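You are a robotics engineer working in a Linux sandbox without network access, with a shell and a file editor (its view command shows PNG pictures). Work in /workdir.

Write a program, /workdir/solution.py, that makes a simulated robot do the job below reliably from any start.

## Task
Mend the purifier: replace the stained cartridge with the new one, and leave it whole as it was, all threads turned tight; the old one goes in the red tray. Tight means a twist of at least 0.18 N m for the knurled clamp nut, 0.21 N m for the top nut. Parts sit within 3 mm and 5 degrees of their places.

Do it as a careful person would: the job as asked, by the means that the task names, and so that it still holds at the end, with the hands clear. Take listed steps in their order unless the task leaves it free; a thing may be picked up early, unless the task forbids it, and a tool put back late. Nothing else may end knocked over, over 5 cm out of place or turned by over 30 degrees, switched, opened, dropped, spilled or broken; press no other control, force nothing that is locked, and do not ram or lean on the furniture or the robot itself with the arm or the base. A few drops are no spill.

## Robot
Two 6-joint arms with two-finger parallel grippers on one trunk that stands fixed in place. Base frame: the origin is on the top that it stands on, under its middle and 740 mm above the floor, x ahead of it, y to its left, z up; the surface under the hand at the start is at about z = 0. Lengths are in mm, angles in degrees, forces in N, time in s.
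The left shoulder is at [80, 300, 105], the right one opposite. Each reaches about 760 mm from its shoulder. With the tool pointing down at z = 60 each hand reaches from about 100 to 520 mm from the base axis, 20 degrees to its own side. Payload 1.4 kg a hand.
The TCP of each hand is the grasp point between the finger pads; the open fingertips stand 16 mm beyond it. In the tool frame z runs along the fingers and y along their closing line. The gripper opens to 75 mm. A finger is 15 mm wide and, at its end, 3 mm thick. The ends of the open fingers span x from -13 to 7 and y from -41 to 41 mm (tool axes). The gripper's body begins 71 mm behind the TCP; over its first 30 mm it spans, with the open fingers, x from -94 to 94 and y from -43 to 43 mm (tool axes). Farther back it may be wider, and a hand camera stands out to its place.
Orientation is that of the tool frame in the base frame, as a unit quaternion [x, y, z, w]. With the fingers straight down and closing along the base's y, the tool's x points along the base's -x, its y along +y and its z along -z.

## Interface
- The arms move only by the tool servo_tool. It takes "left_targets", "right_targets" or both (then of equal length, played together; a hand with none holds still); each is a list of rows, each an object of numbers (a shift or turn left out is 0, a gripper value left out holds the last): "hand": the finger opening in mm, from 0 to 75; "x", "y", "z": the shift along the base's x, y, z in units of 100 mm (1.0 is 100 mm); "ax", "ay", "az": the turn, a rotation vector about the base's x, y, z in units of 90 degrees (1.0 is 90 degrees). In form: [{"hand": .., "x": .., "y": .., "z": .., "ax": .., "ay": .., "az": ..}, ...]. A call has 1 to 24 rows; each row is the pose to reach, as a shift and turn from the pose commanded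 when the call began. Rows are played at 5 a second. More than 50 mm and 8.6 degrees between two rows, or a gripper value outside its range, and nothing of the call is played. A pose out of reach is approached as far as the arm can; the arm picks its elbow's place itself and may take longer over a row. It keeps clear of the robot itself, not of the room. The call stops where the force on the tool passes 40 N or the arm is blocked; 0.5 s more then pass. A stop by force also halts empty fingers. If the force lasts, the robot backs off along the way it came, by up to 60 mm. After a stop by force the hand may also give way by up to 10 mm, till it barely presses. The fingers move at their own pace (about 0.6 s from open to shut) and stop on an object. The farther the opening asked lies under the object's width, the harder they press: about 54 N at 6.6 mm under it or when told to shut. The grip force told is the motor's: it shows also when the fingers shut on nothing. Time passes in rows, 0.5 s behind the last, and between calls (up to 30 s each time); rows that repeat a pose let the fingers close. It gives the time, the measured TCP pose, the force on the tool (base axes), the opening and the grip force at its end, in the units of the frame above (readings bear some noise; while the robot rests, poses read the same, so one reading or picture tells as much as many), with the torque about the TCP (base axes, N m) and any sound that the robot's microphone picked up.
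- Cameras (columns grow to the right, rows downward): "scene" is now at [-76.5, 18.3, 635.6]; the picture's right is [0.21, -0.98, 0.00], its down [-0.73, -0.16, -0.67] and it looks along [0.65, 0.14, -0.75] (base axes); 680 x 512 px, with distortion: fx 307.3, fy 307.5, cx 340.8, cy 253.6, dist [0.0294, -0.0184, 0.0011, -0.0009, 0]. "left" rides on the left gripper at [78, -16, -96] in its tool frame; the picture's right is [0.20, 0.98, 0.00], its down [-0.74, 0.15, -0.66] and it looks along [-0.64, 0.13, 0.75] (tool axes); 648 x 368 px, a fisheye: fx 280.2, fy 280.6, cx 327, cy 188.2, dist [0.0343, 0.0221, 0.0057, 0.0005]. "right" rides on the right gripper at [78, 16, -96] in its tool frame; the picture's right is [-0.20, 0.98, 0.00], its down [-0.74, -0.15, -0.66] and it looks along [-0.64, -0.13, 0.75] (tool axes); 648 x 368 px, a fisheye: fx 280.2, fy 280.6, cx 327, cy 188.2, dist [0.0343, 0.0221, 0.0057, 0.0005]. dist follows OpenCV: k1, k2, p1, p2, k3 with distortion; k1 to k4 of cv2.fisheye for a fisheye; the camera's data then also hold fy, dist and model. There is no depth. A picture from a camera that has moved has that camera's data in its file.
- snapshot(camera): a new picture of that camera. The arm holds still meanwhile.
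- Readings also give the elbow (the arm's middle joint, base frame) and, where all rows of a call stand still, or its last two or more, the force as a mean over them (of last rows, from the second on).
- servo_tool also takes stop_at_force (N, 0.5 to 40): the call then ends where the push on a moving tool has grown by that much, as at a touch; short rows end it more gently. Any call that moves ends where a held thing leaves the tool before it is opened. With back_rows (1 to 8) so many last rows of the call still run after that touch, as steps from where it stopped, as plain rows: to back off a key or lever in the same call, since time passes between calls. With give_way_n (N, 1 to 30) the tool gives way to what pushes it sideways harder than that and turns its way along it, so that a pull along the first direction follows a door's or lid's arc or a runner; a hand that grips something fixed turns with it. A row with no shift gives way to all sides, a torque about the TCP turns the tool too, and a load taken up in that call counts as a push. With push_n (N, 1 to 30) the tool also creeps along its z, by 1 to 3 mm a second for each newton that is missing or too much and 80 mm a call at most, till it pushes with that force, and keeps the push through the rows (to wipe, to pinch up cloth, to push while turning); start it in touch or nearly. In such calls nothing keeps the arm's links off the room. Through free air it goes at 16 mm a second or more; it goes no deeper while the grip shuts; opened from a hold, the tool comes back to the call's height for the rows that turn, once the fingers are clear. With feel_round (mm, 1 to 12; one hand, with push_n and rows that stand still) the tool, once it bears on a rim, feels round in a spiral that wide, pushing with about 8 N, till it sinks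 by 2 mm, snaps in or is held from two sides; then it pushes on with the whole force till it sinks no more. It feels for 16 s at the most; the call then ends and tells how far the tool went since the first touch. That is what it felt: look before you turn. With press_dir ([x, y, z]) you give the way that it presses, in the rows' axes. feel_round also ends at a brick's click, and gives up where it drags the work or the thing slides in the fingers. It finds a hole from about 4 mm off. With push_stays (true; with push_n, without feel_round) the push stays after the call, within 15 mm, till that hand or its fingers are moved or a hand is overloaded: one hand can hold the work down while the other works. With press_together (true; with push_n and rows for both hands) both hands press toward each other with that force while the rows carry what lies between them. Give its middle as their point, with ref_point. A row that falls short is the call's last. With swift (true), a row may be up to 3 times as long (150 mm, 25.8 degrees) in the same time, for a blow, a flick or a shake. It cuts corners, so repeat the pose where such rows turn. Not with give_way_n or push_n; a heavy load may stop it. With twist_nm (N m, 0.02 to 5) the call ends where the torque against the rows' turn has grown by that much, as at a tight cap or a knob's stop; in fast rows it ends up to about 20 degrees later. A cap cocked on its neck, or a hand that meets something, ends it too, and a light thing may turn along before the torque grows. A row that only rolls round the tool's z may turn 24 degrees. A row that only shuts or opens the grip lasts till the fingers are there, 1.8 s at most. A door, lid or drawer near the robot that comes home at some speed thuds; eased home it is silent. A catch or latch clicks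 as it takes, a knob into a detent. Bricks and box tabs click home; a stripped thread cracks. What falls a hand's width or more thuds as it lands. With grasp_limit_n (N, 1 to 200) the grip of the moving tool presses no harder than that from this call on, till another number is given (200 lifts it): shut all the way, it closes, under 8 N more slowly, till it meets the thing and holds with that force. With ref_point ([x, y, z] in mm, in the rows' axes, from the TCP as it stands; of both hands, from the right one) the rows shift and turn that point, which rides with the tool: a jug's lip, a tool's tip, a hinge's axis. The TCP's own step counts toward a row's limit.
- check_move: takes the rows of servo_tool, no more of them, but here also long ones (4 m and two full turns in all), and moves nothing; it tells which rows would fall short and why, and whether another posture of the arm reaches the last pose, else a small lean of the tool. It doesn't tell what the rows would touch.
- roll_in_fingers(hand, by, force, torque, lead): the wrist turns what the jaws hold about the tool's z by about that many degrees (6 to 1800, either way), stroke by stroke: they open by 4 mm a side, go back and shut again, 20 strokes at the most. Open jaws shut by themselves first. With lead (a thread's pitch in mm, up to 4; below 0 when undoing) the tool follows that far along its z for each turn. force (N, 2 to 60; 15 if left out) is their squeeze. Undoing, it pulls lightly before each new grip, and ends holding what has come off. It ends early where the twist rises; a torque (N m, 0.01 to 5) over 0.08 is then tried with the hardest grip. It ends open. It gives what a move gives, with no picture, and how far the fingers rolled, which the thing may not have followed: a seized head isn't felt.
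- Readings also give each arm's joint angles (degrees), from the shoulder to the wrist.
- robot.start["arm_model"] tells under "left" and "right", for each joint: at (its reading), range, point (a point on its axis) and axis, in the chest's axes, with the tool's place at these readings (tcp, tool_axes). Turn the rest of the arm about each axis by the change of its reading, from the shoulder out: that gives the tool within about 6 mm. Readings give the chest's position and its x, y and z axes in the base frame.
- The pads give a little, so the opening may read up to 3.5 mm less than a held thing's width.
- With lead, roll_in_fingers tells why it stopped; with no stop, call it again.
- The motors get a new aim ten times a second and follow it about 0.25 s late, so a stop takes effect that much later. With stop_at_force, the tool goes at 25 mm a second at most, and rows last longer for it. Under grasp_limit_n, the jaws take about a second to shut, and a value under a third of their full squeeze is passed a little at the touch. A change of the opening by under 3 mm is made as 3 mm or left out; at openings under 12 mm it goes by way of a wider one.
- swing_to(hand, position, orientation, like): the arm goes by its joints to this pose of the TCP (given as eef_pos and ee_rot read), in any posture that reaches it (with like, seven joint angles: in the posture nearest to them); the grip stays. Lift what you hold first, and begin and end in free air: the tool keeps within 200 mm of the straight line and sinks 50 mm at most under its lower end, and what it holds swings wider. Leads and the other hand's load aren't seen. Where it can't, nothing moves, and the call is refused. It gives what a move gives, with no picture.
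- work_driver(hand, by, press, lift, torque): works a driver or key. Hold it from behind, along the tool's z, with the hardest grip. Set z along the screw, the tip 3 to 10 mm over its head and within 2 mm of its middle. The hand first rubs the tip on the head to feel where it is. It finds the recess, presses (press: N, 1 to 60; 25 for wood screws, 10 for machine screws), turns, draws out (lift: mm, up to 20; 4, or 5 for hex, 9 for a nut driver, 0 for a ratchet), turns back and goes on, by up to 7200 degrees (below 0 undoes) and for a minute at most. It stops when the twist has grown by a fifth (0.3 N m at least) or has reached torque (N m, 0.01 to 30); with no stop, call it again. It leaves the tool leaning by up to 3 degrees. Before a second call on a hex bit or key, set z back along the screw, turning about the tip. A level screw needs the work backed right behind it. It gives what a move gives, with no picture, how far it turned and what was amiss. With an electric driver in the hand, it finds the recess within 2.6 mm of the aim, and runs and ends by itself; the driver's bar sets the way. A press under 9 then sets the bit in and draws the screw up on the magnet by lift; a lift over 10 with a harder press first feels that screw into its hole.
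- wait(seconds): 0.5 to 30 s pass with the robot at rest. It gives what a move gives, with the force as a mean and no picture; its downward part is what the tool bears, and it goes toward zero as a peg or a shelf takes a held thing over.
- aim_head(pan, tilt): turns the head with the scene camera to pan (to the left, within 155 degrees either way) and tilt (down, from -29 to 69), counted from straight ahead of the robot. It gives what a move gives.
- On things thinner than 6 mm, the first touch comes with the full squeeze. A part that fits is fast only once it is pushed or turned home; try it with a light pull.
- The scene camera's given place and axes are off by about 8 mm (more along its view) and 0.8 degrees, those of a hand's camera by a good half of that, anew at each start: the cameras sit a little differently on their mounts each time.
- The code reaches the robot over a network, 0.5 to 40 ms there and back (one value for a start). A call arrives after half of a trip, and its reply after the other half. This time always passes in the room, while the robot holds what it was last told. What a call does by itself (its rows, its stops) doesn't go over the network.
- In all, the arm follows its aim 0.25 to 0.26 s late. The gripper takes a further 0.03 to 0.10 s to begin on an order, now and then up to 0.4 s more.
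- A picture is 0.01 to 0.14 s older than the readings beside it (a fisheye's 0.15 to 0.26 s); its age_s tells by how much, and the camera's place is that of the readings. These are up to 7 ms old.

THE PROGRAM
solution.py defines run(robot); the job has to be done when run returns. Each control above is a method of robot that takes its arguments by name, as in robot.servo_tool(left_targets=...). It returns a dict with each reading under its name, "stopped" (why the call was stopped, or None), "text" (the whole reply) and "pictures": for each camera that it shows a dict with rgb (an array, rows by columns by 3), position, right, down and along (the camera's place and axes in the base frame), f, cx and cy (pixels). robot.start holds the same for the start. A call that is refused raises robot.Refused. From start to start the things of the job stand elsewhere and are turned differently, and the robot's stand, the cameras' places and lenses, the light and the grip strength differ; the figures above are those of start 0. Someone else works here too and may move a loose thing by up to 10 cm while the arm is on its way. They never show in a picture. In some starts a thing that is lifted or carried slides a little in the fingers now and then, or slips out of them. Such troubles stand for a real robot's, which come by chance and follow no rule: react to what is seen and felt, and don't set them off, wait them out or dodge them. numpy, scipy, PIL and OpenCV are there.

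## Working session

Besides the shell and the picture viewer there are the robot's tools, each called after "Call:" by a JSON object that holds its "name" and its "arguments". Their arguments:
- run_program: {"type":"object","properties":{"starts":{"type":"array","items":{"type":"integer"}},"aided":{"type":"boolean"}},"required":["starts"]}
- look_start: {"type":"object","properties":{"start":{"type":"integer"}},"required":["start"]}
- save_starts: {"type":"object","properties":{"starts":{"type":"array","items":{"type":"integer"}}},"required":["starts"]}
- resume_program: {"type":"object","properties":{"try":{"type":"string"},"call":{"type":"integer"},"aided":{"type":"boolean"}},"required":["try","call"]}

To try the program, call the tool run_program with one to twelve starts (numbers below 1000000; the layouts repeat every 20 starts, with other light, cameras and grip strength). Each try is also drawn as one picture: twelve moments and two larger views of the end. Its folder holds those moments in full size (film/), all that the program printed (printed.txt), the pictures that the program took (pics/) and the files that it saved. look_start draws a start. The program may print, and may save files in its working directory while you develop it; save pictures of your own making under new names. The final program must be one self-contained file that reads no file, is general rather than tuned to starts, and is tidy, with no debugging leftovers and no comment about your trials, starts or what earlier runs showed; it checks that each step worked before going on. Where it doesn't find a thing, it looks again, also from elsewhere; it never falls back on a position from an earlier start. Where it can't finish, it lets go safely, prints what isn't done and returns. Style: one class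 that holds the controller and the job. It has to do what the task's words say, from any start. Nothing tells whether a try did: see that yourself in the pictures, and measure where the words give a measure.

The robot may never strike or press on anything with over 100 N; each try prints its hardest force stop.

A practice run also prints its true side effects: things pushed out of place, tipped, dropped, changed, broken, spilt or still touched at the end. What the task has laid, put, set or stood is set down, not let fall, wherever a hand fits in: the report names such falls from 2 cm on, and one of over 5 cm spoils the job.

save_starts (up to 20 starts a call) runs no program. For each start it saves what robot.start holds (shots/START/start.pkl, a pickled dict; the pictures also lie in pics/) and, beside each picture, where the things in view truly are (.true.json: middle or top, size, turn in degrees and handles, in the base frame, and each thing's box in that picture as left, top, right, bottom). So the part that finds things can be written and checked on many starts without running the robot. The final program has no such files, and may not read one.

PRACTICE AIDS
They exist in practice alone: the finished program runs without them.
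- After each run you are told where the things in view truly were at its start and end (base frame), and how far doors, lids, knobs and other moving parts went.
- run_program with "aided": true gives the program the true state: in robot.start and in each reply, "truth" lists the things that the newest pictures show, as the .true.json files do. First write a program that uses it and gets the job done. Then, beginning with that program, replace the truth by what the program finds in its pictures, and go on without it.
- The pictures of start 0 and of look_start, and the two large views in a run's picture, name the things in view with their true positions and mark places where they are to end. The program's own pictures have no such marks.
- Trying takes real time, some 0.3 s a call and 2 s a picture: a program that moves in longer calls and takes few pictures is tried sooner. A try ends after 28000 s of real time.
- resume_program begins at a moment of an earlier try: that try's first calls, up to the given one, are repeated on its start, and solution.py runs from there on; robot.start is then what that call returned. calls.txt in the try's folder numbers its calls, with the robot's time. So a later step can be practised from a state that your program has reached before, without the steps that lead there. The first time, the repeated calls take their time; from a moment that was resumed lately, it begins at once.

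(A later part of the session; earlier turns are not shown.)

```bash
cd /workdir; ls; wc -l src/*.py; ls dev; ls runs | tail -30
```

```text
dev
pics
runs
shots
solution.py
src
src_ctx3
src_ctx4
start0
  100 src/a_head.py
   72 src/b_things.py
  253 src/c_vision.py
  130 src/d_find.py
  151 src/e_arm.py
  430 src/f_class.py
  253 src/g_handle.py
  179 src/h_rod.py
   89 src/i_job.py
    4 src/j_run.py
 1661 total
T.py
_all.py
base.py
build.py
dbg.py
e0.pkl
e1.py
e2.py
e3.py
e4.py
e5.py
e6.py
e7.py
e8.py
ed.py
f1.py
fake.py
fing.pkl
fing.py
kin.py
mont.py
r1.py
r2.py
r3.py
t1.py
t10.py
t2.py
t3.py
t4.py
t5.py
t6.py
t7.py
t8.py
t9.py
u1.py
u2.py
u3.py
u4.py
u5.py
u6.py
u7.py
u8.py
vis.py
x2.py
012_start0
012_start1
012_start4
012_start6
013_start1
014_start1
015_start1
016_start0
016_start1
016_start11
016_start13
016_start16
016_start4
016_start6
016_start9
017_start22
017_start23
017_start24
017_start25
017_start27
017_start28
017_start30
017_start32
017_start33
017_start34
017_start35
017_start39
018_start39
019_start39
020_start32
```

```bash
cd /workdir/src; cat a_head.py b_things.py c_vision.py
```

```text
"""Replace the stained cartridge of a water purifier with a two-armed robot.

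The purifier is a stack on a rod: cartridge, pressure disc, clamp nut, housing, top nut.
The parts come off one by one and are parked on the table, the old cartridge goes in the
red tray, and the stack is rebuilt round the new one.

The arms' readings are millimetres and degrees off, so every step is aimed by the hand's
camera: models of the things are fitted to the edges in its pictures, and each sight of
the purifier also refines a model of that arm's error.

Lengths are in mm and angles in degrees. A pose is a 4 x 4 matrix in the base frame.
"""
from types import SimpleNamespace as Record

import cv2
import numpy as np
from numpy.linalg import inv, norm
from scipy.spatial.transform import Rotation


# ---------------------------------------------------------------- geometry

UP = np.array([0.0, 0.0, 1.0])


def unit(vectors):
    return vectors / (norm(vectors, axis=-1, keepdims=True) + 1e-12)


def wrapped(angle):
    return (angle + 180) % 360 - 180


def bearing(vector):
    return np.degrees(np.arctan2(vector[1], vector[0]))


def pose(position=(0, 0, 0), turn=(0, 0, 0)):
    """The pose with this position and rotation vector."""
    result = np.eye(4)
    result[:3, :3] = cv2.Rodrigues(np.radians(np.asarray(turn, float)))[0]
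    result[:3, 3] = position
    return result


def turn_of(transform):
    return Rotation.from_matrix(transform[:3, :3]).as_rotvec(degrees=True)


def moved(transform, points):
    return np.asarray(points) @ transform[:3, :3].T + transform[:3, 3]


def nudged(transform, change, pivot):
    """Shift by change[:3] and turn by change[3:] about the pivot."""
    return pose(pivot + change[:3], change[3:]) @ pose(-pivot) @ transform


def tilt_of(transform):
    return np.degrees(np.arccos(np.clip(transform[2, 2], -1, 1)))


def circle(radius, height, count=48):
    angles = np.linspace(0, 2 * np.pi, count, endpoint=False)
    return np.c_[radius * np.cos(angles), radius * np.sin(angles), np.full(count, height)]


def cylinder(radius, low, high, colour, fillet=0.0, rims=(), bore=-np.inf):
    """A solid is a convex core swollen by a fillet. rims: the radii of sharp edges on its faces."""
    inner = radius - fillet

    def distance(points):
        off_axis = np.hypot(points[..., 0], points[..., 1])
        across = np.maximum(off_axis - inner, bore - off_axis)
        along = np.abs(points[..., 2] - (low + high) / 2) - (high - low) / 2 + fillet
        outside = np.hypot(np.maximum(across, 0), np.maximum(along, 0))
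        return outside + np.minimum(np.maximum(across, along), 0) - fillet

    core = np.vstack([circle(inner, low + fillet), circle(inner, high - fillet)])
    rims = [(circle(size, height, 24), facing) for size in rims for height, facing in ((high, UP), (low, -UP))]
    return Record(core=core, fillet=fillet, colour=colour, distance=distance, rims=rims)


def box(low, high, colour, fillet=0.0):
    low, high = np.array(low, float) + fillet, np.array(high, float) - fillet

    def distance(points):
        beyond = np.maximum(low - points, points - high)
        return norm(np.maximum(beyond, 0), axis=-1) + np.minimum(beyond.max(-1), 0) - fillet

    core = np.array(np.meshgrid(*zip(low, high))).reshape(3, -1).T
    return Record(core=core, fillet=fillet, colour=colour, distance=distance, rims=[])


def raised(solid, height):
    offset = height * UP
    return Record(core=solid.core + offset, fillet=solid.fillet, colour=solid.colour,
                  distance=lambda points: solid.distance(points - offset),
                  rims=[(rim + offset, facing) for rim, facing in solid.rims])


# ---------------------------------------------------------------- the things

def cartridge(colour):
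    return [cylinder(21.15, 28.4, 35, "blue", rims=(6.2, 21.15)), cylinder(20.9, -28.4, 28.4, colour),
            cylinder(21.15, -35, -28.4, "blue", rims=(6.2, 21.15))]


def part(solids, radius, height, seat, grip, width, ledges=(), lead=0.0):
    """A part's origin is its middle. seat: the height of its underside in the purifier; grip: how far
    under its top it is gripped; width: what the fingers then read; ledges: other heights of its underside
    where it can rest on the rod; lead: the pitch of its thread."""
    return Record(solids=solids, radius=radius, height=height, seat=seat, grip=grip, width=width, ledges=ledges,
                  lead=lead)


PARTS = {
    "top nut": part([cylinder(16.45, -9, 9, "blue", 1.5)], 16, 18, 134, 4.5, 30.5, [140], lead=1.0),
    "housing": part([cylinder(29, -55, 55, "black", rims=(4, 29))], 29, 110, 24, 18, 57, [30, 38]),
    "clamp nut": part([cylinder(13.15, -7, 7, "brass", rims=(4.2, 13.15))], 13, 14, 106, 2, 24, [113], lead=1.25),
    "disc": part([cylinder(20.1, -6.3, 6, "orange", rims=(4.7, 20.1))], 20, 12, 94, 0, 36.5, [102, 118]),
    "old cartridge": part(cartridge("table"), 21, 70, 24, 14, 38, [32]),
    "new cartridge": part(cartridge("white"), 21, 70, 24, 14, 38, [32]),
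}
ORDER = ["new cartridge", "disc", "clamp nut", "housing", "top nut"]
ROD_TIP = 144.0
THREAD_TURNS = 5.8
MOST_SETBACKS = 12
# The twist, in N m, that both nuts are tightened with.
TWIST = 0.3
# The foot stands loose: the variance of x, y and yaw that a piece of work on it adds.
DRIFT = np.diag([0.7, 0.7, 0.5]) ** 2
FOOT = box([-69.3, -56.15, 0], [69.3, 56.15, 22.8], "white", 9.1)
FRAME = [FOOT, cylinder(35.5, 22, 29.5, None, bore=31), cylinder(5.7, 22, 31, "blue", 1.5),
         cylinder(3.9, 30, 117, None, 1.0), cylinder(2.65, 113, ROD_TIP, None, 1.3)]
# The foot's outline doesn't tell at which end the spout is, so both ends are kept clear.
SPOUTS = [box([45, 25, 0], [100, 55, 112], None), box([-100, -55, 0], [-45, -25, 112], None)]
TRAY, TRAY_FLOOR = [box([-65, -55, 0], [65, 55, 34], "red", 8)], 4.0
BOARD = [box([-45, -45, 0], [45, 45, 8], "wood", 1), cylinder(6, 8, 20, None)]
LEAFLET, LEAFLET_LEAN = [box([0, -240, 0], [5, 240, 330], "white")], 36.0
BEHIND_LEAFLET = [box([0, -240, -150], [200, 240, 330], None)]
MAST = [cylinder(50, 0, 700, None)]
ARM_BASE = [cylinder(98, 0, 100, None), cylinder(55, 0, 160, None)]


def seated(name):
    """The solids of a part at its place in the purifier."""
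    return [raised(solid, PARTS[name].seat + PARTS[name].height / 2) for solid in PARTS[name].solids]


# ---------------------------------------------------------------- the hands

HANDS = ("left", "right")
# The ways to travel, lowest first: the height to rise to, and whether to draw the hand in.
ROUTES = [(0, False), (150, False), (210, False), (280, False), (290, True)]
GRIP_POINT = np.array([-1.5, 0.0, 7.0])
MOUNTS = {"left": pose([78.3, -16.2, -96.1], [-34.38, -27.93, 74.69]),
          "right": pose([78.3, 16.2, -96.1], [-29.5, -36.25, 96.82])}
# Half hidden by the fingers, a held part is fitted this much too near to the camera.
HELD_DEPTH = 1.0
# Corners of a finger's outline in tool axes; y counts outward from its pad.
FINGER_BACK = np.array([[6.4, 0.2, 14.2], [7.2, 2.75, 14.2], [7.2, 7.6, -13.3], [7.4, 23.3, -51.4]])
FINGER_FRONT = np.array([[6.4, 0.2, 14.2], [-4.6, -0.15, 13.15], [-32.9, 0.95, -18.6]])


def finger_distance(points, opening):
    """About how far points in tool axes lie outside the fingers and the gripper's body."""
    x, y, z = points[..., 0], np.abs(points[..., 1]) - opening / 2, points[..., 2]
    thickness = np.interp(z, [-70, -51, -13.3, 14.2], [25, 23.3, 7.6, 2.7])
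    finger = np.max([z - 14.2, x - 7.2, 0.75 * (0.89 * (z - 13.2) - 4.6 - x), -y, y - thickness], axis=0)
    return np.minimum(finger, np.max([z + 68, x - 25, np.abs(points[..., 1]) - 65], axis=0))


# ---------------------------------------------------------------- cameras and colours

TABLE_RGB = np.array([125.0, 82.0, 50.0])
# How things look once a picture is balanced to give the table the colour above.
SHADES = {
    "table": [(125, 82, 50), (70, 45, 27), (160, 115, 85), (140, 85, 40)],
    "wood": [(170, 135, 85), (110, 88, 55)],
    "white": [(200, 200, 195), (135, 135, 130), (150, 132, 115)],
    "black": [(30, 30, 30), (62, 62, 62), (58, 48, 44)],
    "blue": [(45, 95, 190), (22, 42, 90), (75, 115, 180), (75, 90, 108), (48, 58, 72)],
    "orange": [(225, 122, 28), (195, 108, 42), (135, 70, 22), (208, 120, 66)],
    "brass": [(150, 114, 50), (110, 82, 32), (76, 57, 26), (232, 198, 112), (105, 68, 20), (88, 48, 10), (72, 34, 4)],
    "red": [(160, 42, 38), (90, 20, 18), (190, 80, 72)],
}


def colour_features(rgb):
    red, green, blue = np.moveaxis(np.log(np.asarray(rgb, np.float32) + 6), -1, 0)
    return np.stack([(red - green) / 0.06, (blue - green) / 0.09, (red + green + blue) / 0.75], -1)


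def colour_maps(image):
    """For each colour, how likely each pixel is to show it."""
    features = colour_features(np.maximum(cv2.GaussianBlur(image, (0, 0), 0.8), 0))
    maps = {name: sum((1 + np.sum((features - shade) ** 2, -1) / 8) ** -5 for shade in colour_features(shades))
            for name, shades in SHADES.items()}
    total = sum(maps.values())
    return {name: weight / total for name, weight in maps.items()}


def lens_of(picture):
    return Record(focal=np.array([picture["f"], picture["fy"]]), centre=np.array([picture["cx"], picture["cy"]]),
                  dist=np.array(picture["dist"], float), fisheye=picture["model"] == "fisheye")


def given_pose(picture):
    result = pose(picture["position"])
    result[:3, :3] = Rotation.from_matrix(np.array([picture[k] for k in ("right", "down", "along")]).T).as_matrix()
    return result


def pixels(view, points):
    """Where points of the base frame show in the view."""
    local, k = (points - view.pose[:3, 3]) @ view.pose[:3, :3], view.lens.dist
    if view.lens.fisheye:
        across = np.hypot(local[..., 0], local[..., 1]) + 1e-9
        angle = np.arctan2(across, local[..., 2])
        flat = local[..., :2] * (angle * np.polyval([*k[::-1], 1], angle ** 2) / across)[..., None]
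    else:
        x, y = np.clip(np.moveaxis(local[..., :2] / np.maximum(local[..., 2:], 1), -1, 0), -1.6, 1.6)
        square = x * x + y * y
        gain = np.polyval([k[4], k[1], k[0], 1], square)
        flat = np.stack([x * gain + 2 * k[2] * x * y + k[3] * (square + 2 * x * x),
                         y * gain + 2 * k[3] * x * y + k[2] * (square + 2 * y * y)], -1)
    return flat * view.lens.focal + view.lens.centre


def rays(view, spots):
    """The directions in the base frame that these pixels look along."""
    flat = (np.asarray(spots, float) - view.lens.centre) / view.lens.focal
    if view.lens.fisheye:
        angles = np.linspace(0, 1.6, 400)
        angle = np.interp(norm(flat, axis=1), angles * np.polyval([*view.lens.dist[::-1], 1], angles ** 2), angles)
        local = np.c_[unit(flat) * np.sin(angle)[:, None], np.cos(angle)]
    else:
        local = np.c_[cv2.undistortPoints(flat[:, None], np.eye(3), view.lens.dist)[:, 0], np.ones(len(flat))]
    return unit(local) @ view.pose[:3, :3].T


def sampled(image, spots):
    spots = np.asarray(spots, np.float32)
    grid = spots if spots.ndim == 3 else spots[None]
    values = cv2.remap(image, grid[..., 0], grid[..., 1], cv2.INTER_LINEAR, borderMode=cv2.BORDER_CONSTANT)
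    return values if spots.ndim == 3 else values[0]


def in_frame(view, spots, margin=4):
    height, width = view.image.shape[:2]
    inside = np.all((spots > margin) & (spots < [width - 1 - margin, height - 1 - margin]), -1)
    return inside & (norm((spots - view.lens.centre) / view.lens.focal, axis=-1) < 1.1)


def make_view(picture, camera_pose, tool=None, opening=0.0):
    """A picture with the pose of its camera, balanced on the colour of the table."""
    view = Record(lens=lens_of(picture), pose=camera_pose, tool=tool, opening=opening)
    image = picture["rgb"].astype(np.float32)
    spots = np.mgrid[3:image.shape[1]:6, 3:image.shape[0]:6].reshape(2, -1).T
    colours = image[spots[:, 1], spots[:, 0]] + 1
    ratios = colours[:, 1:] / colours[:, :1]
    table = np.all((ratios > [0.5, 0.25]) & (ratios < [0.76, 0.58]), 1) & (rays(view, spots)[:, 2] < -0.6)
    if table.sum() > 100:
        image *= (TABLE_RGB / np.median(colours[table], 0)).astype(np.float32)
    view.image = cv2.GaussianBlur(image, (0, 0), 0.5)
    view.colours = colour_maps(image)
    return view


# ---------------------------------------------------------------- fitting models to edges

def silhouette(solid, eye, spacing):
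    """Points along the solid's outline as seen from the eye, with tangents and outward normals."""
    middle = solid.core.mean(0)
    sight, offsets = unit(middle - eye), solid.core - eye
    across = unit(np.cross(sight, [0.3, 0.5, 0.8]))
    flat = offsets @ np.c_[across, np.cross(sight, across)] / np.maximum(offsets @ sight, 1)[:, None]
    corners = solid.core[cv2.convexHull(flat.astype(np.float32), returnPoints=False)[:, 0]]
    sides = np.roll(corners, -1, 0) - corners
    normals = unit(np.cross(corners - eye, sides))
    normals *= np.sign(np.sum(normals * (corners - middle), 1))[:, None]
    lengths = np.r_[0, np.cumsum(norm(sides, axis=1))]
    place = np.interp(np.arange(spacing / 2, lengths[-1], spacing), lengths, np.arange(len(lengths)))
    side, share = place.astype(int), place[:, None] % 1
    return corners[side] + share * sides[side] + solid.fillet * normals[side], unit(sides)[side], normals[side]


def unhidden(view, points, screens):
    """Which points are hidden neither by the fingers nor by the screens, pairs of pose and solids."""
    toward = view.pose[:3, 3] - points
    reach = norm(toward, axis=1)[:, None]
    steps = np.arange(2.5, min(reach.max(), 420), 2.5)
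    path = points[:, None] + unit(toward)[:, None] * np.minimum(steps, reach)[..., None]
    clear = in_frame(view, pixels(view, points))
    for placed, solids in screens:
        local = moved(inv(placed), path)
        for solid in solids:
            clear &= solid.distance(local).min(1) > 0.2
    if view.tool is not None:
        clear &= finger_distance(moved(inv(view.tool), path), view.opening).min(1) > 1.0
    return clear


def model_edges(view, solids, placed, screens, with_rims):
    """The edges of a body that the view should show, in the body's axes."""
    eye, edges = moved(inv(placed), view.pose[:3, 3]), []
    for solid in solids:
        lines = [(*silhouette(solid, eye, max(2.0, norm(eye) / 90)), solid.colour)]
        for rim, facing in solid.rims if with_rims else []:
            if (eye - rim[0]) @ facing > 0:
                outward = unit(rim - rim.mean(0))
                inner = (solid.distance(rim + outward) < 0.5) | (outward @ unit(eye - rim.mean(0)) > 0.2)
                lines.append((rim[inner], np.cross(UP, outward)[inner], outward[inner], None))
        others = [(placed, [other for other in solids if other is not solid]), *screens]
        for points, tangents, normals, colour in lines:
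            seen = unhidden(view, moved(placed, points), others) if len(points) else []
            if np.any(seen):
                edges.append(Record(points=points[seen], tangents=tangents[seen], normals=normals[seen], colour=colour))
    return edges


def projected_edge(view, edge, placed):
    """An edge's pixels and its outward normals in the picture."""
    spots, ahead, beside = (pixels(view, moved(placed, edge.points + 0.1 * step))
                            for step in (0, edge.tangents, edge.normals))
    across = unit(ahead - spots)[:, ::-1] * [-1, 1]
    return spots, across * np.sign(np.sum(across * (beside - spots), 1))[:, None]


def match_edge(view, edge, placed, reach):
    """Search across an edge for where it is in the picture: spots, normals and weights."""
    spots, across = projected_edge(view, edge, placed)
    along = across[:, ::-1] * [-1, 1]
    offsets = np.arange(-reach - 3, reach + 3.1, 0.5)
    line = spots[:, None] + offsets[:, None] * across[:, None]
    profile = sum(sampled(view.image, line + step * along[:, None]) for step in (-1, 0, 1)) / 3
    contrast = 10 * norm(profile[:, 8:-4] - profile[:, 4:-8], axis=2) / np.sqrt(profile[:, 6:-6].mean(2) + 40)
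    score, offsets = contrast, offsets[6:-6]
    if edge.colour:
        likeness = sampled(view.colours[edge.colour], line)
        score = contrast * (0.15 + likeness[:, :-12]) * (1.2 - likeness[:, 12:])
    rows = np.arange(len(spots))
    rough = np.argmax(np.minimum(score, 30 + 0.2 * score) * np.exp(-0.5 * (offsets / reach) ** 2), 1)
    best = np.argmax(contrast * (np.abs(np.arange(len(offsets)) - rough[:, None]) <= 2), 1).clip(1, len(offsets) - 2)
    before, peak, after = (contrast[rows, best + step] for step in (-1, 0, 1))
    shift = offsets[best] + 0.25 * np.clip((before - after) / np.minimum(before - 2 * peak + after, -1e-6), -2, 2)
    weights = np.clip((score[rows, rough] - 4) / 14, 0, 1) * (peak >= np.maximum(before, after))
    return spots + shift[:, None] * across, across, weights


def match_shift(view, edges, placed, reach):
    """Like match_edge for a body that may be far off: all its edges are slid together."""
    spots, across = map(np.concatenate, zip(*(projected_edge(view, edge, placed) for edge in edges)))
    shifts = np.mgrid[-reach:reach + 1:2, -reach:reach + 1:2].reshape(2, -1).T
    score = np.zeros(len(shifts))
    for edge in edges:
        if edge.colour not in (None, "table"):
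            own, outward = projected_edge(view, edge, placed)
            inside, outside = (sampled(view.colours[edge.colour], shifts[:, None] + own + side * outward)
                               for side in (-4, 4))
            score += np.sum(inside * (1.2 - outside), 1)
    best = shifts[np.argmax((score + 1) * (1 - 0.2 * np.sum(shifts ** 2, 1) / reach ** 2))]
    return spots + best, across, np.full(len(spots), 20.0)


def fit_edges(view, edges_at, start, prior, pivot, reaches):
    """Fit a body's pose to the picture, given the covariance of its shift and its turn about the pivot.

    support is the share of its visible edges that were found where they should be."""
    change, stiffness = np.zeros(6), inv(prior)
    result = Record(pose=start, change=change, covariance=prior, support=0.0, count=0)
    for reach in reaches:
        edges = edges_at(result.pose, reach)
        if not edges:
            return Record(pose=start, change=np.zeros(6), covariance=prior, support=0.0, count=0)
        points = np.vstack([edge.points for edge in edges])
        if reach > 12:
            spots, across, weights = match_shift(view, edges, result.pose, reach)
        else:
            matches = [match_edge(view, edge, result.pose, reach) for edge in edges]
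            spots, across, weights = map(np.concatenate, zip(*matches))

        def misses(trial):
            return np.sum((pixels(view, moved(nudged(start, trial, pivot), points)) - spots) * across, 1)

        for width in (0.5, 0.3, 0.2, 0.2):
            miss = misses(change)
            slopes = np.array([misses(change + 0.01 * axis) - miss for axis in np.eye(6)]).T / 0.01
            trust = weights / (1 + (miss / (width * reach + 0.2)) ** 2) / (0.4 * reach + 0.2) ** 2
            covariance = inv(slopes.T @ (trust[:, None] * slopes) + stiffness)
            change = change - covariance @ (slopes.T @ (trust * miss) + stiffness @ change)
        found = (weights > 0.2) & (np.abs(misses(change)) < 1.0)
        result = Record(pose=nudged(start, change, pivot), change=change, covariance=covariance,
                        support=found.mean(), count=int(found.sum()))
    return result


def fit_body(view, solids, start, prior, screens=(), pivot=None, reaches=(9, 6, 4, 3, 2, 2)):
    return fit_edges(view, lambda placed, reach: model_edges(view, solids, placed, screens, reach <= 6),
                     start, prior, start[:3, 3] if pivot is None else pivot, reaches)


def spread(shift, turn, axes=np.eye(4)):
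    """The covariance of a shift and a turn with these deviations along these axes."""
    frame = np.kron(np.eye(2), axes[:3, :3])
    return frame @ np.diag(np.r_[np.broadcast_to(shift, 3), np.broadcast_to(turn, 3)] ** 2.0) @ frame.T


def finger_edges(view):
    """The outline of both fingers in tool axes."""
    eye, edges = moved(inv(view.tool), view.pose[:3, 3]), []
    for side in (-1, 1):
        lines = [(FINGER_BACK, 1, (3, 14, 16))]
        if view.opening / 2 - side * eye[1] > 10:
            lines.append((FINGER_FRONT, -1, (4, 24)))
        for corners, outward, counts in lines:
            corners = (corners + [0, view.opening / 2, 0]) * [1, side, 1]
            for first, last, count in zip(corners, corners[1:], counts):
                share = np.linspace(0.25, 0.75, count) if count < 5 else np.linspace(0.08, 0.85, count)
                edges.append(Record(points=first + share[:, None] * (last - first), colour="black",
                                    tangents=np.tile(unit(last - first), (count, 1)),
                                    normals=np.tile([0, outward * side, 0] if count > 3 else UP, (count, 1))))
    return edges
```

```bash
cd /workdir/src; cat d_find.py e_arm.py
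```

```text
# ---------------------------------------------------------------- finding things

def outlines(view, solids, placed):
    """The solids' outlines in the picture with their colours, the farthest first."""
    eye = moved(inv(placed), view.pose[:3, 3])
    ordered = sorted(solids, key=lambda solid: -norm(solid.core.mean(0) - eye))
    return [(pixels(view, moved(placed, silhouette(solid, eye, 3.0)[0])), solid.colour) for solid in ordered]


def open_pixels(view, screens):
    """A mask of the pixels that show neither the hand's own fingers nor one of the screens."""
    height, width = view.image.shape[:2]
    spots = np.mgrid[0:height:4, 0:width:4][::-1].reshape(2, -1).T + 1.5
    clear = in_frame(view, spots, 0)
    if view.tool is not None:
        path = view.pose[:3, 3] + rays(view, spots)[:, None] * np.arange(50, 180, 3.0)[:, None]
        clear &= finger_distance(moved(inv(view.tool), path), view.opening).min(1) > 1.5
    mask = np.kron(clear.reshape(-(-height // 4), -1), np.ones((4, 4))).astype(np.uint8)[:height, :width].copy()
    for placed, solids in screens:
        if (placed[:3, 3] - view.pose[:3, 3]) @ view.pose[:3, 2] > 30:
            margin = min(6 * view.lens.focal[0] / norm(placed[:3, 3] - view.pose[:3, 3]), 8)
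            for outline, _ in outlines(view, solids, placed):
                cv2.fillPoly(mask, [np.int32(np.round(outline))], 0)
                cv2.polylines(mask, [np.int32(np.round(outline))], True, 0, int(2 * margin) + 1)
    return mask > 0


def resemblance(view, solids, placed, usable):
    """From 0 to 1, how well the colours in and round the body's outline agree with it."""
    drawn = outlines(view, solids, placed)
    corners = np.vstack([outline for outline, _ in drawn])
    rim = int(np.clip(0.12 * np.ptp(corners, axis=0).min(), 2, 12))
    left, top = np.maximum(np.floor(corners.min(0)).astype(int) - rim - 1, 0)
    right, bottom = np.maximum(np.ceil(corners.max(0)).astype(int) + rim + 2, 0)
    window = np.s_[top:bottom, left:right]
    labels = np.zeros(usable[window].shape, np.uint8)
    if not labels.size:
        return 0.0
    for label, (outline, _) in enumerate(drawn, 1):
        cv2.fillPoly(labels, [np.int32((outline - [left, top]) * 16)], label, shift=4)
    scores, areas = [], []
    for label, (_, colour) in enumerate(drawn, 1):
        inside = (labels == label) & usable[window]
        if colour and inside.sum() > 5:
            around = cv2.dilate(inside.astype(np.uint8), np.ones((2 * rim + 1,) * 2)) > 0
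            around &= (labels == 0) & usable[window]
            likeness = view.colours[colour][window]
            spill = likeness[around].mean() if around.any() and colour != "table" else 0.0
            scores.append(likeness[inside].mean() * (1 - 0.8 * spill))
            areas.append(inside.sum())
    whole = cv2.contourArea(cv2.convexHull(corners.astype(np.float32)))
    return np.average(scores, weights=np.sqrt(areas)) * min(1.0, 1.8 * sum(areas) / whole) if scores else 0.0


FLAT_STANCES = [pose(turn=[0, 0, yaw]) for yaw in range(0, 180, 15)]


def stances_of(name):
    """The poses that a part can rest in on a level top."""
    size = PARTS[name]
    lying = [pose(size.radius * UP, [0, 0, yaw]) @ pose(turn=[0, 90, 0]) for yaw in range(0, 360, 15)]
    return [pose(size.height / 2 * UP), *lying]


def refine_body(view, solids, placed, screens, usable, reaches):
    """Fit a resting body from a guess of its pose, and score the fit from 0 to 1."""
    size = np.ptp(np.vstack([solid.core for solid in solids]), axis=0).max()
    scale = size * view.lens.focal[0] / norm(placed[:3, 3] - view.pose[:3, 3])
    prior = spread([15, 15, 0.5 if view.tool is None else 4], [0.7, 0.7, 12])
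    fit = fit_body(view, solids, placed, prior, screens, reaches=[*(r for r in reaches if r < scale / 4), 4, 3, 2, 2])
    fit.score = resemblance(view, solids, fit.pose, usable) * min(1.0, 0.4 + fit.support)
    return fit


def find_body(view, solids, stances, floor_at, screens=(), last=None):
    """Fit the body at its last place, or else at patches of its first solid's colour; the fits, best first.

    floor_at gives the height that the body would rest on at a place, or None where it can't be."""
    usable, eye, key = open_pixels(view, screens), view.pose[:3, 3], solids[0]
    for reaches in ((12, 9, 6), (24, 12, 9, 6)) if last is not None else ():
        fit = refine_body(view, solids, last, screens, usable, reaches)
        if fit.support > 0.75 and fit.count > 25 and fit.score > 0.1:
            fit.score = 1.0
            return [fit]
    mask = ((view.colours[key.colour] > 0.45) & usable).astype(np.uint8)
    _, _, sizes, middles = cv2.connectedComponentsWithStats(cv2.morphologyEx(mask, cv2.MORPH_OPEN, np.ones((2, 2))))
    guesses = [] if last is None else [(resemblance(view, solids, last, usable), last)]
    for area, ray in zip(sizes[1:, cv2.CC_STAT_AREA], rays(view, middles)[1:]):
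        trials = []
        for stance in stances if ray[2] < -0.2 else []:
            middle = moved(stance, key.core.mean(0))
            floor = floor_at(eye + ray * (middle[2] - eye[2]) / ray[2])
            if floor is not None:
                distance = (middle[2] + floor - eye[2]) / ray[2]
                placed = pose(eye + ray * distance - middle) @ stance
                if 0.06 < area / (np.ptp(key.core, axis=0).max() * view.lens.focal[0] / distance) ** 2 < 3:
                    trials.append((resemblance(view, solids, placed, usable), placed))
        trials.sort(key=lambda trial: -trial[0])
        guesses += trials[:2] + [trial for trial in trials[2:] if trial[1][2, 2] > 0.9][:1]
    guesses.sort(key=lambda guess: -guess[0])
    fits = [refine_body(view, solids, placed, screens, usable, (16, 12, 9, 6)) for score, placed in guesses[:5]
            if score > 0.15]
    return sorted(fits, key=lambda fit: -fit.score)


def find_leaflet(view):
    """The pose of the leaning leaflet, from the nearest long line between table and white, or None."""
    along = np.arange(-205, 206, 10.0)
    fronts, middles = np.mgrid[330:580:5, -400:451:25].reshape(2, -1)
    found = []
    for yaw in range(-24, 25, 2):
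        def shown(colour, back, height):
            line = moved(pose(turn=[0, 0, yaw]), np.c_[np.full_like(along, back), along, np.full_like(along, height)])
            return sampled(view.colours[colour], pixels(view, np.c_[fronts, middles, 0 * fronts][:, None] + line))

        scores = np.mean(shown("table", -9, 0) * shown("white", 5, 7) * (0.5 + 0.5 * shown("white", 110, 150)), 1)
        found += [(score, front, middle, yaw) for score, front, middle in zip(scores, fronts, middles) if score > 0.35]
    if not found:
        return None
    _, front, middle, yaw = max(found, key=lambda line: line[0] - line[1] / 600)
    return pose([front, middle, 0], [0, 0, yaw]) @ pose(turn=[0, LEAFLET_LEAN, 0])


def bare_table(view, points, screens=()):
    """Which points of the table the view shows as bare, and which it shows at all."""
    spots = pixels(view, points)
    seen = sampled(open_pixels(view, screens).astype(np.float32), spots) > 0.9
    return seen & (sampled(view.colours["table"], spots) > 0.4), seen


# ---------------------------------------------------------------- the arms

JOINTS = [0, 1, 3, 4, 5, 6]
# An arm's error is a sum of joint offsets, sag of four joints, an offset of the tool, an offset
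# of the base, and play that holds only near the present posture. These are their deviations.
PLAY = np.array([0.8, 0.8, 0.8, 0.3, 0.3, 0.3])
BACKLASH = 0.4
ERROR_SPREAD = np.r_[0.7, 0.7, 0.7, 1.5, 1.5, 2.5, [0.6] * 4, [1.5] * 3, [0.4] * 3, 12, 12, 2, 1.5, PLAY]


def make_arm(start, hand):
    model, chest = start["arm_model"][hand], np.array(start["chest position"])
    tool = pose(np.array(model["tcp"]) + chest)
    tool[:3, :3] = Rotation.from_matrix(np.array(model["tool_axes"]).T).as_matrix()
    points = np.array(model["point"])[JOINTS] + chest
    return Record(rest=np.array(model["at"])[JOINTS], limits=np.array(model["range"])[JOINTS], tool=tool,
                  points=points, axes=unit(np.array(model["axis"])[JOINTS]), base=points[0] * [1, 1, 0],
                  side=1 if hand == "left" else -1, mount=MOUNTS[hand], joints=np.array(model["at"])[JOINTS],
                  error=np.zeros(len(ERROR_SPREAD)), doubt=np.diag(ERROR_SPREAD ** 2))


def forward(arm, joints):
    """The tool's pose at these joint angles, with a point on each joint's axis and that axis."""
    chain, points, axes = np.eye(4), np.empty((6, 3)), np.empty((6, 3))
    for k, (point, axis, angle) in enumerate(zip(arm.points, arm.axes, joints - arm.rest)):
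        points[k], axes[k] = chain[:3, :3] @ point + chain[:3, 3], chain[:3, :3] @ axis
        step = pose(point, axis * angle)
        step[:3, 3] -= step[:3, :3] @ point
        chain = chain @ step
    return chain @ arm.tool, points, axes


def error_slopes(tool, points, axes):
    """How each term of the arm's error shifts and turns the tool; the first six are the joints'."""
    slopes = np.zeros((6, len(ERROR_SPREAD)))
    slopes[:3, :6], slopes[3:, :6] = np.radians(np.cross(axes, tool[:3, 3] - points)).T, axes.T
    levers = tool[:3, 3] - 100 * tool[:3, 2] - points
    load = axes[:, 1] * levers[:, 0] - axes[:, 0] * levers[:, 1]
    slopes[:, 6:10] = slopes[:, 1:5] * load[1:5] / [300, 300, 100, 100]
    slopes[:3, 10:13] = slopes[3:, 13:16] = tool[:3, :3]
    slopes[:3, 16:19], slopes[:, 20:] = np.eye(3), np.eye(6)
    slopes[[0, 1, 5], 19] = np.radians(-tool[1, 3]), np.radians(tool[0, 3] - 280), 1
    return slopes


def true_tool(arm, joints):
    """Where the tool is believed to be at these joint readings, with the error and its slopes."""
    tool, points, axes = forward(arm, joints)
    slopes = error_slopes(tool, points, axes)
    error = slopes[:, :-6] @ arm.error[:-6] + play_kept(joints - arm.joints) * arm.error[-6:]
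    return Record(pose=nudged(tool, error, tool[:3, 3]), error=error, slopes=slopes, points=points)


def solve_joints(arm, target, guess=None, margin=2.0):
    """The joint readings that truly put the tool at the target, or None if it is out of reach."""
    facing = -arm.side * bearing(target[:3, 3] - arm.base)
    joints = np.array([facing, 0, 90, 60, 90, 0] if guess is None else guess, float)
    weights = np.array([1, 1, 1, 3.5, 3.5, 3.5])
    for _ in range(16):
        tool = true_tool(arm, joints)
        turn = np.degrees(cv2.Rodrigues(target[:3, :3] @ tool.pose[:3, :3].T)[0][:, 0])
        miss = weights * np.r_[target[:3, 3] - tool.pose[:3, 3], turn]
        if norm(miss) < 0.2:
            room = np.minimum(joints - arm.limits[:, 0], arm.limits[:, 1] - joints)
            return joints if room.min() > margin else None
        slopes = weights[:, None] * tool.slopes[:, :6]
        step = np.linalg.solve(slopes.T @ slopes + 0.01 * np.eye(6), slopes.T @ miss)
        joints += step * min(1, 35 / np.abs(step).max())
    return None


def play_kept(travel):
    """The play found in one posture says less the farther the joints turn from it."""
    return np.exp(-norm(travel) / 40)


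def track_joints(arm, joints):
    kept = np.r_[np.ones(len(arm.error) - 6), np.full(6, play_kept(joints - arm.joints))]
    arm.joints, arm.error = joints, arm.error * kept
    arm.doubt = arm.doubt * np.outer(kept, kept) + np.diag((1 - kept ** 2) * ERROR_SPREAD ** 2)


def share_of(fit, prior, slopes, doubt):
    """A Kalman update: the part of a fit's change that falls to one of its causes, and the doubt left of it."""
    gain = doubt @ slopes.T @ inv(prior)
    return gain @ fit.change, doubt - gain @ (prior - fit.covariance) @ gain.T


def hand_pose(point, heading, pitch):
    """The tool with its grip point here, its fingers down and leaning by pitch toward the heading."""
    return pose(point, [0, 0, heading]) @ pose(turn=[0, 180 - pitch, 0]) @ pose(-GRIP_POINT)


def heading_of(tool):
    return bearing(tool[:3, 1]) - 90


def grip_of(name, pitch):
    """The pose in tool axes of an upright part that is gripped at this pitch."""
    return inv(hand_pose((PARTS[name].height / 2 - PARTS[name].grip) * UP, 0, pitch))


def holding_upright(grip, middle, heading):
    """The tool's pose that has a part with this grip upright with its middle here."""
    return pose(middle, [0, 0, heading - heading_of(inv(grip))]) @ inv(grip)


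def wide_for(name):
    return min(75.0, 2 * PARTS[name].radius + 22)


def lifted(transform, height):
    return pose(height * UP) @ transform


def hand_spheres(arm, opening):
    """Spheres (x, y, z, radius) that cover the hand: those of the fingers, and those of the rest."""
    finger = np.array([[1, 1, 9, 6], [-3, 2, -3, 9], [-8, 4, -20, 12], [-26, 4, -24, 10], [-6, 12, -48, 15],
                       [-42, 9, -50, 14], [-78, 10, -72, 15]]) + [0, opening / 2, 0, 0]
    body = [[x, y, -88, 20] for x in (-74, -35, 5) for y in (-45, 0, 45)]
    body += [[0, 0, -135, 36], [0, 0, -185, 42], [45, 0, -125, 22], [84, -17 * arm.side, -104, 30]]
    return np.vstack([finger, finger * [1, -1, 1, 1]]), np.array(body, float)


def clearances(tools, spheres, obstacles):
    """For each of the tool's poses, how far the spheres stay from the obstacles."""
    centres = np.array([moved(tool, spheres[:, :3]) for tool in tools])
    gaps = [solid.distance(local) for placed, solids in obstacles for local in [moved(inv(placed), centres)]
            for solid in solids]
    return (np.min(gaps, axis=0) - spheres[:, 3]).min(1)


def steps_between(first, last, length, angle):
    """Poses on the straight way from the first to the last, no farther apart than length and angle."""
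    shift, turn = last[:3, 3] - first[:3, 3], turn_of(last @ inv(first))
    count = int(max(norm(shift) / length, norm(turn) / angle)) + 1
    return [nudged(first, np.r_[shift, turn] * k / count, first[:3, 3]) for k in range(1, count + 1)]


def joint_steps(arm, first, last, length, angle):
    """Like steps_between, along the straight way in joint angles."""
    count = 1
    while True:
        tools = [true_tool(arm, joints).pose for joints in np.linspace(first, last, count + 1)]
        excess = max(max(norm(b[:3, 3] - a[:3, 3]) / length, norm(turn_of(b @ inv(a))) / angle)
                     for a, b in zip(tools, tools[1:]))
        if excess <= 1:
            return tools[1:]
        count = int(count * excess) + 1
```

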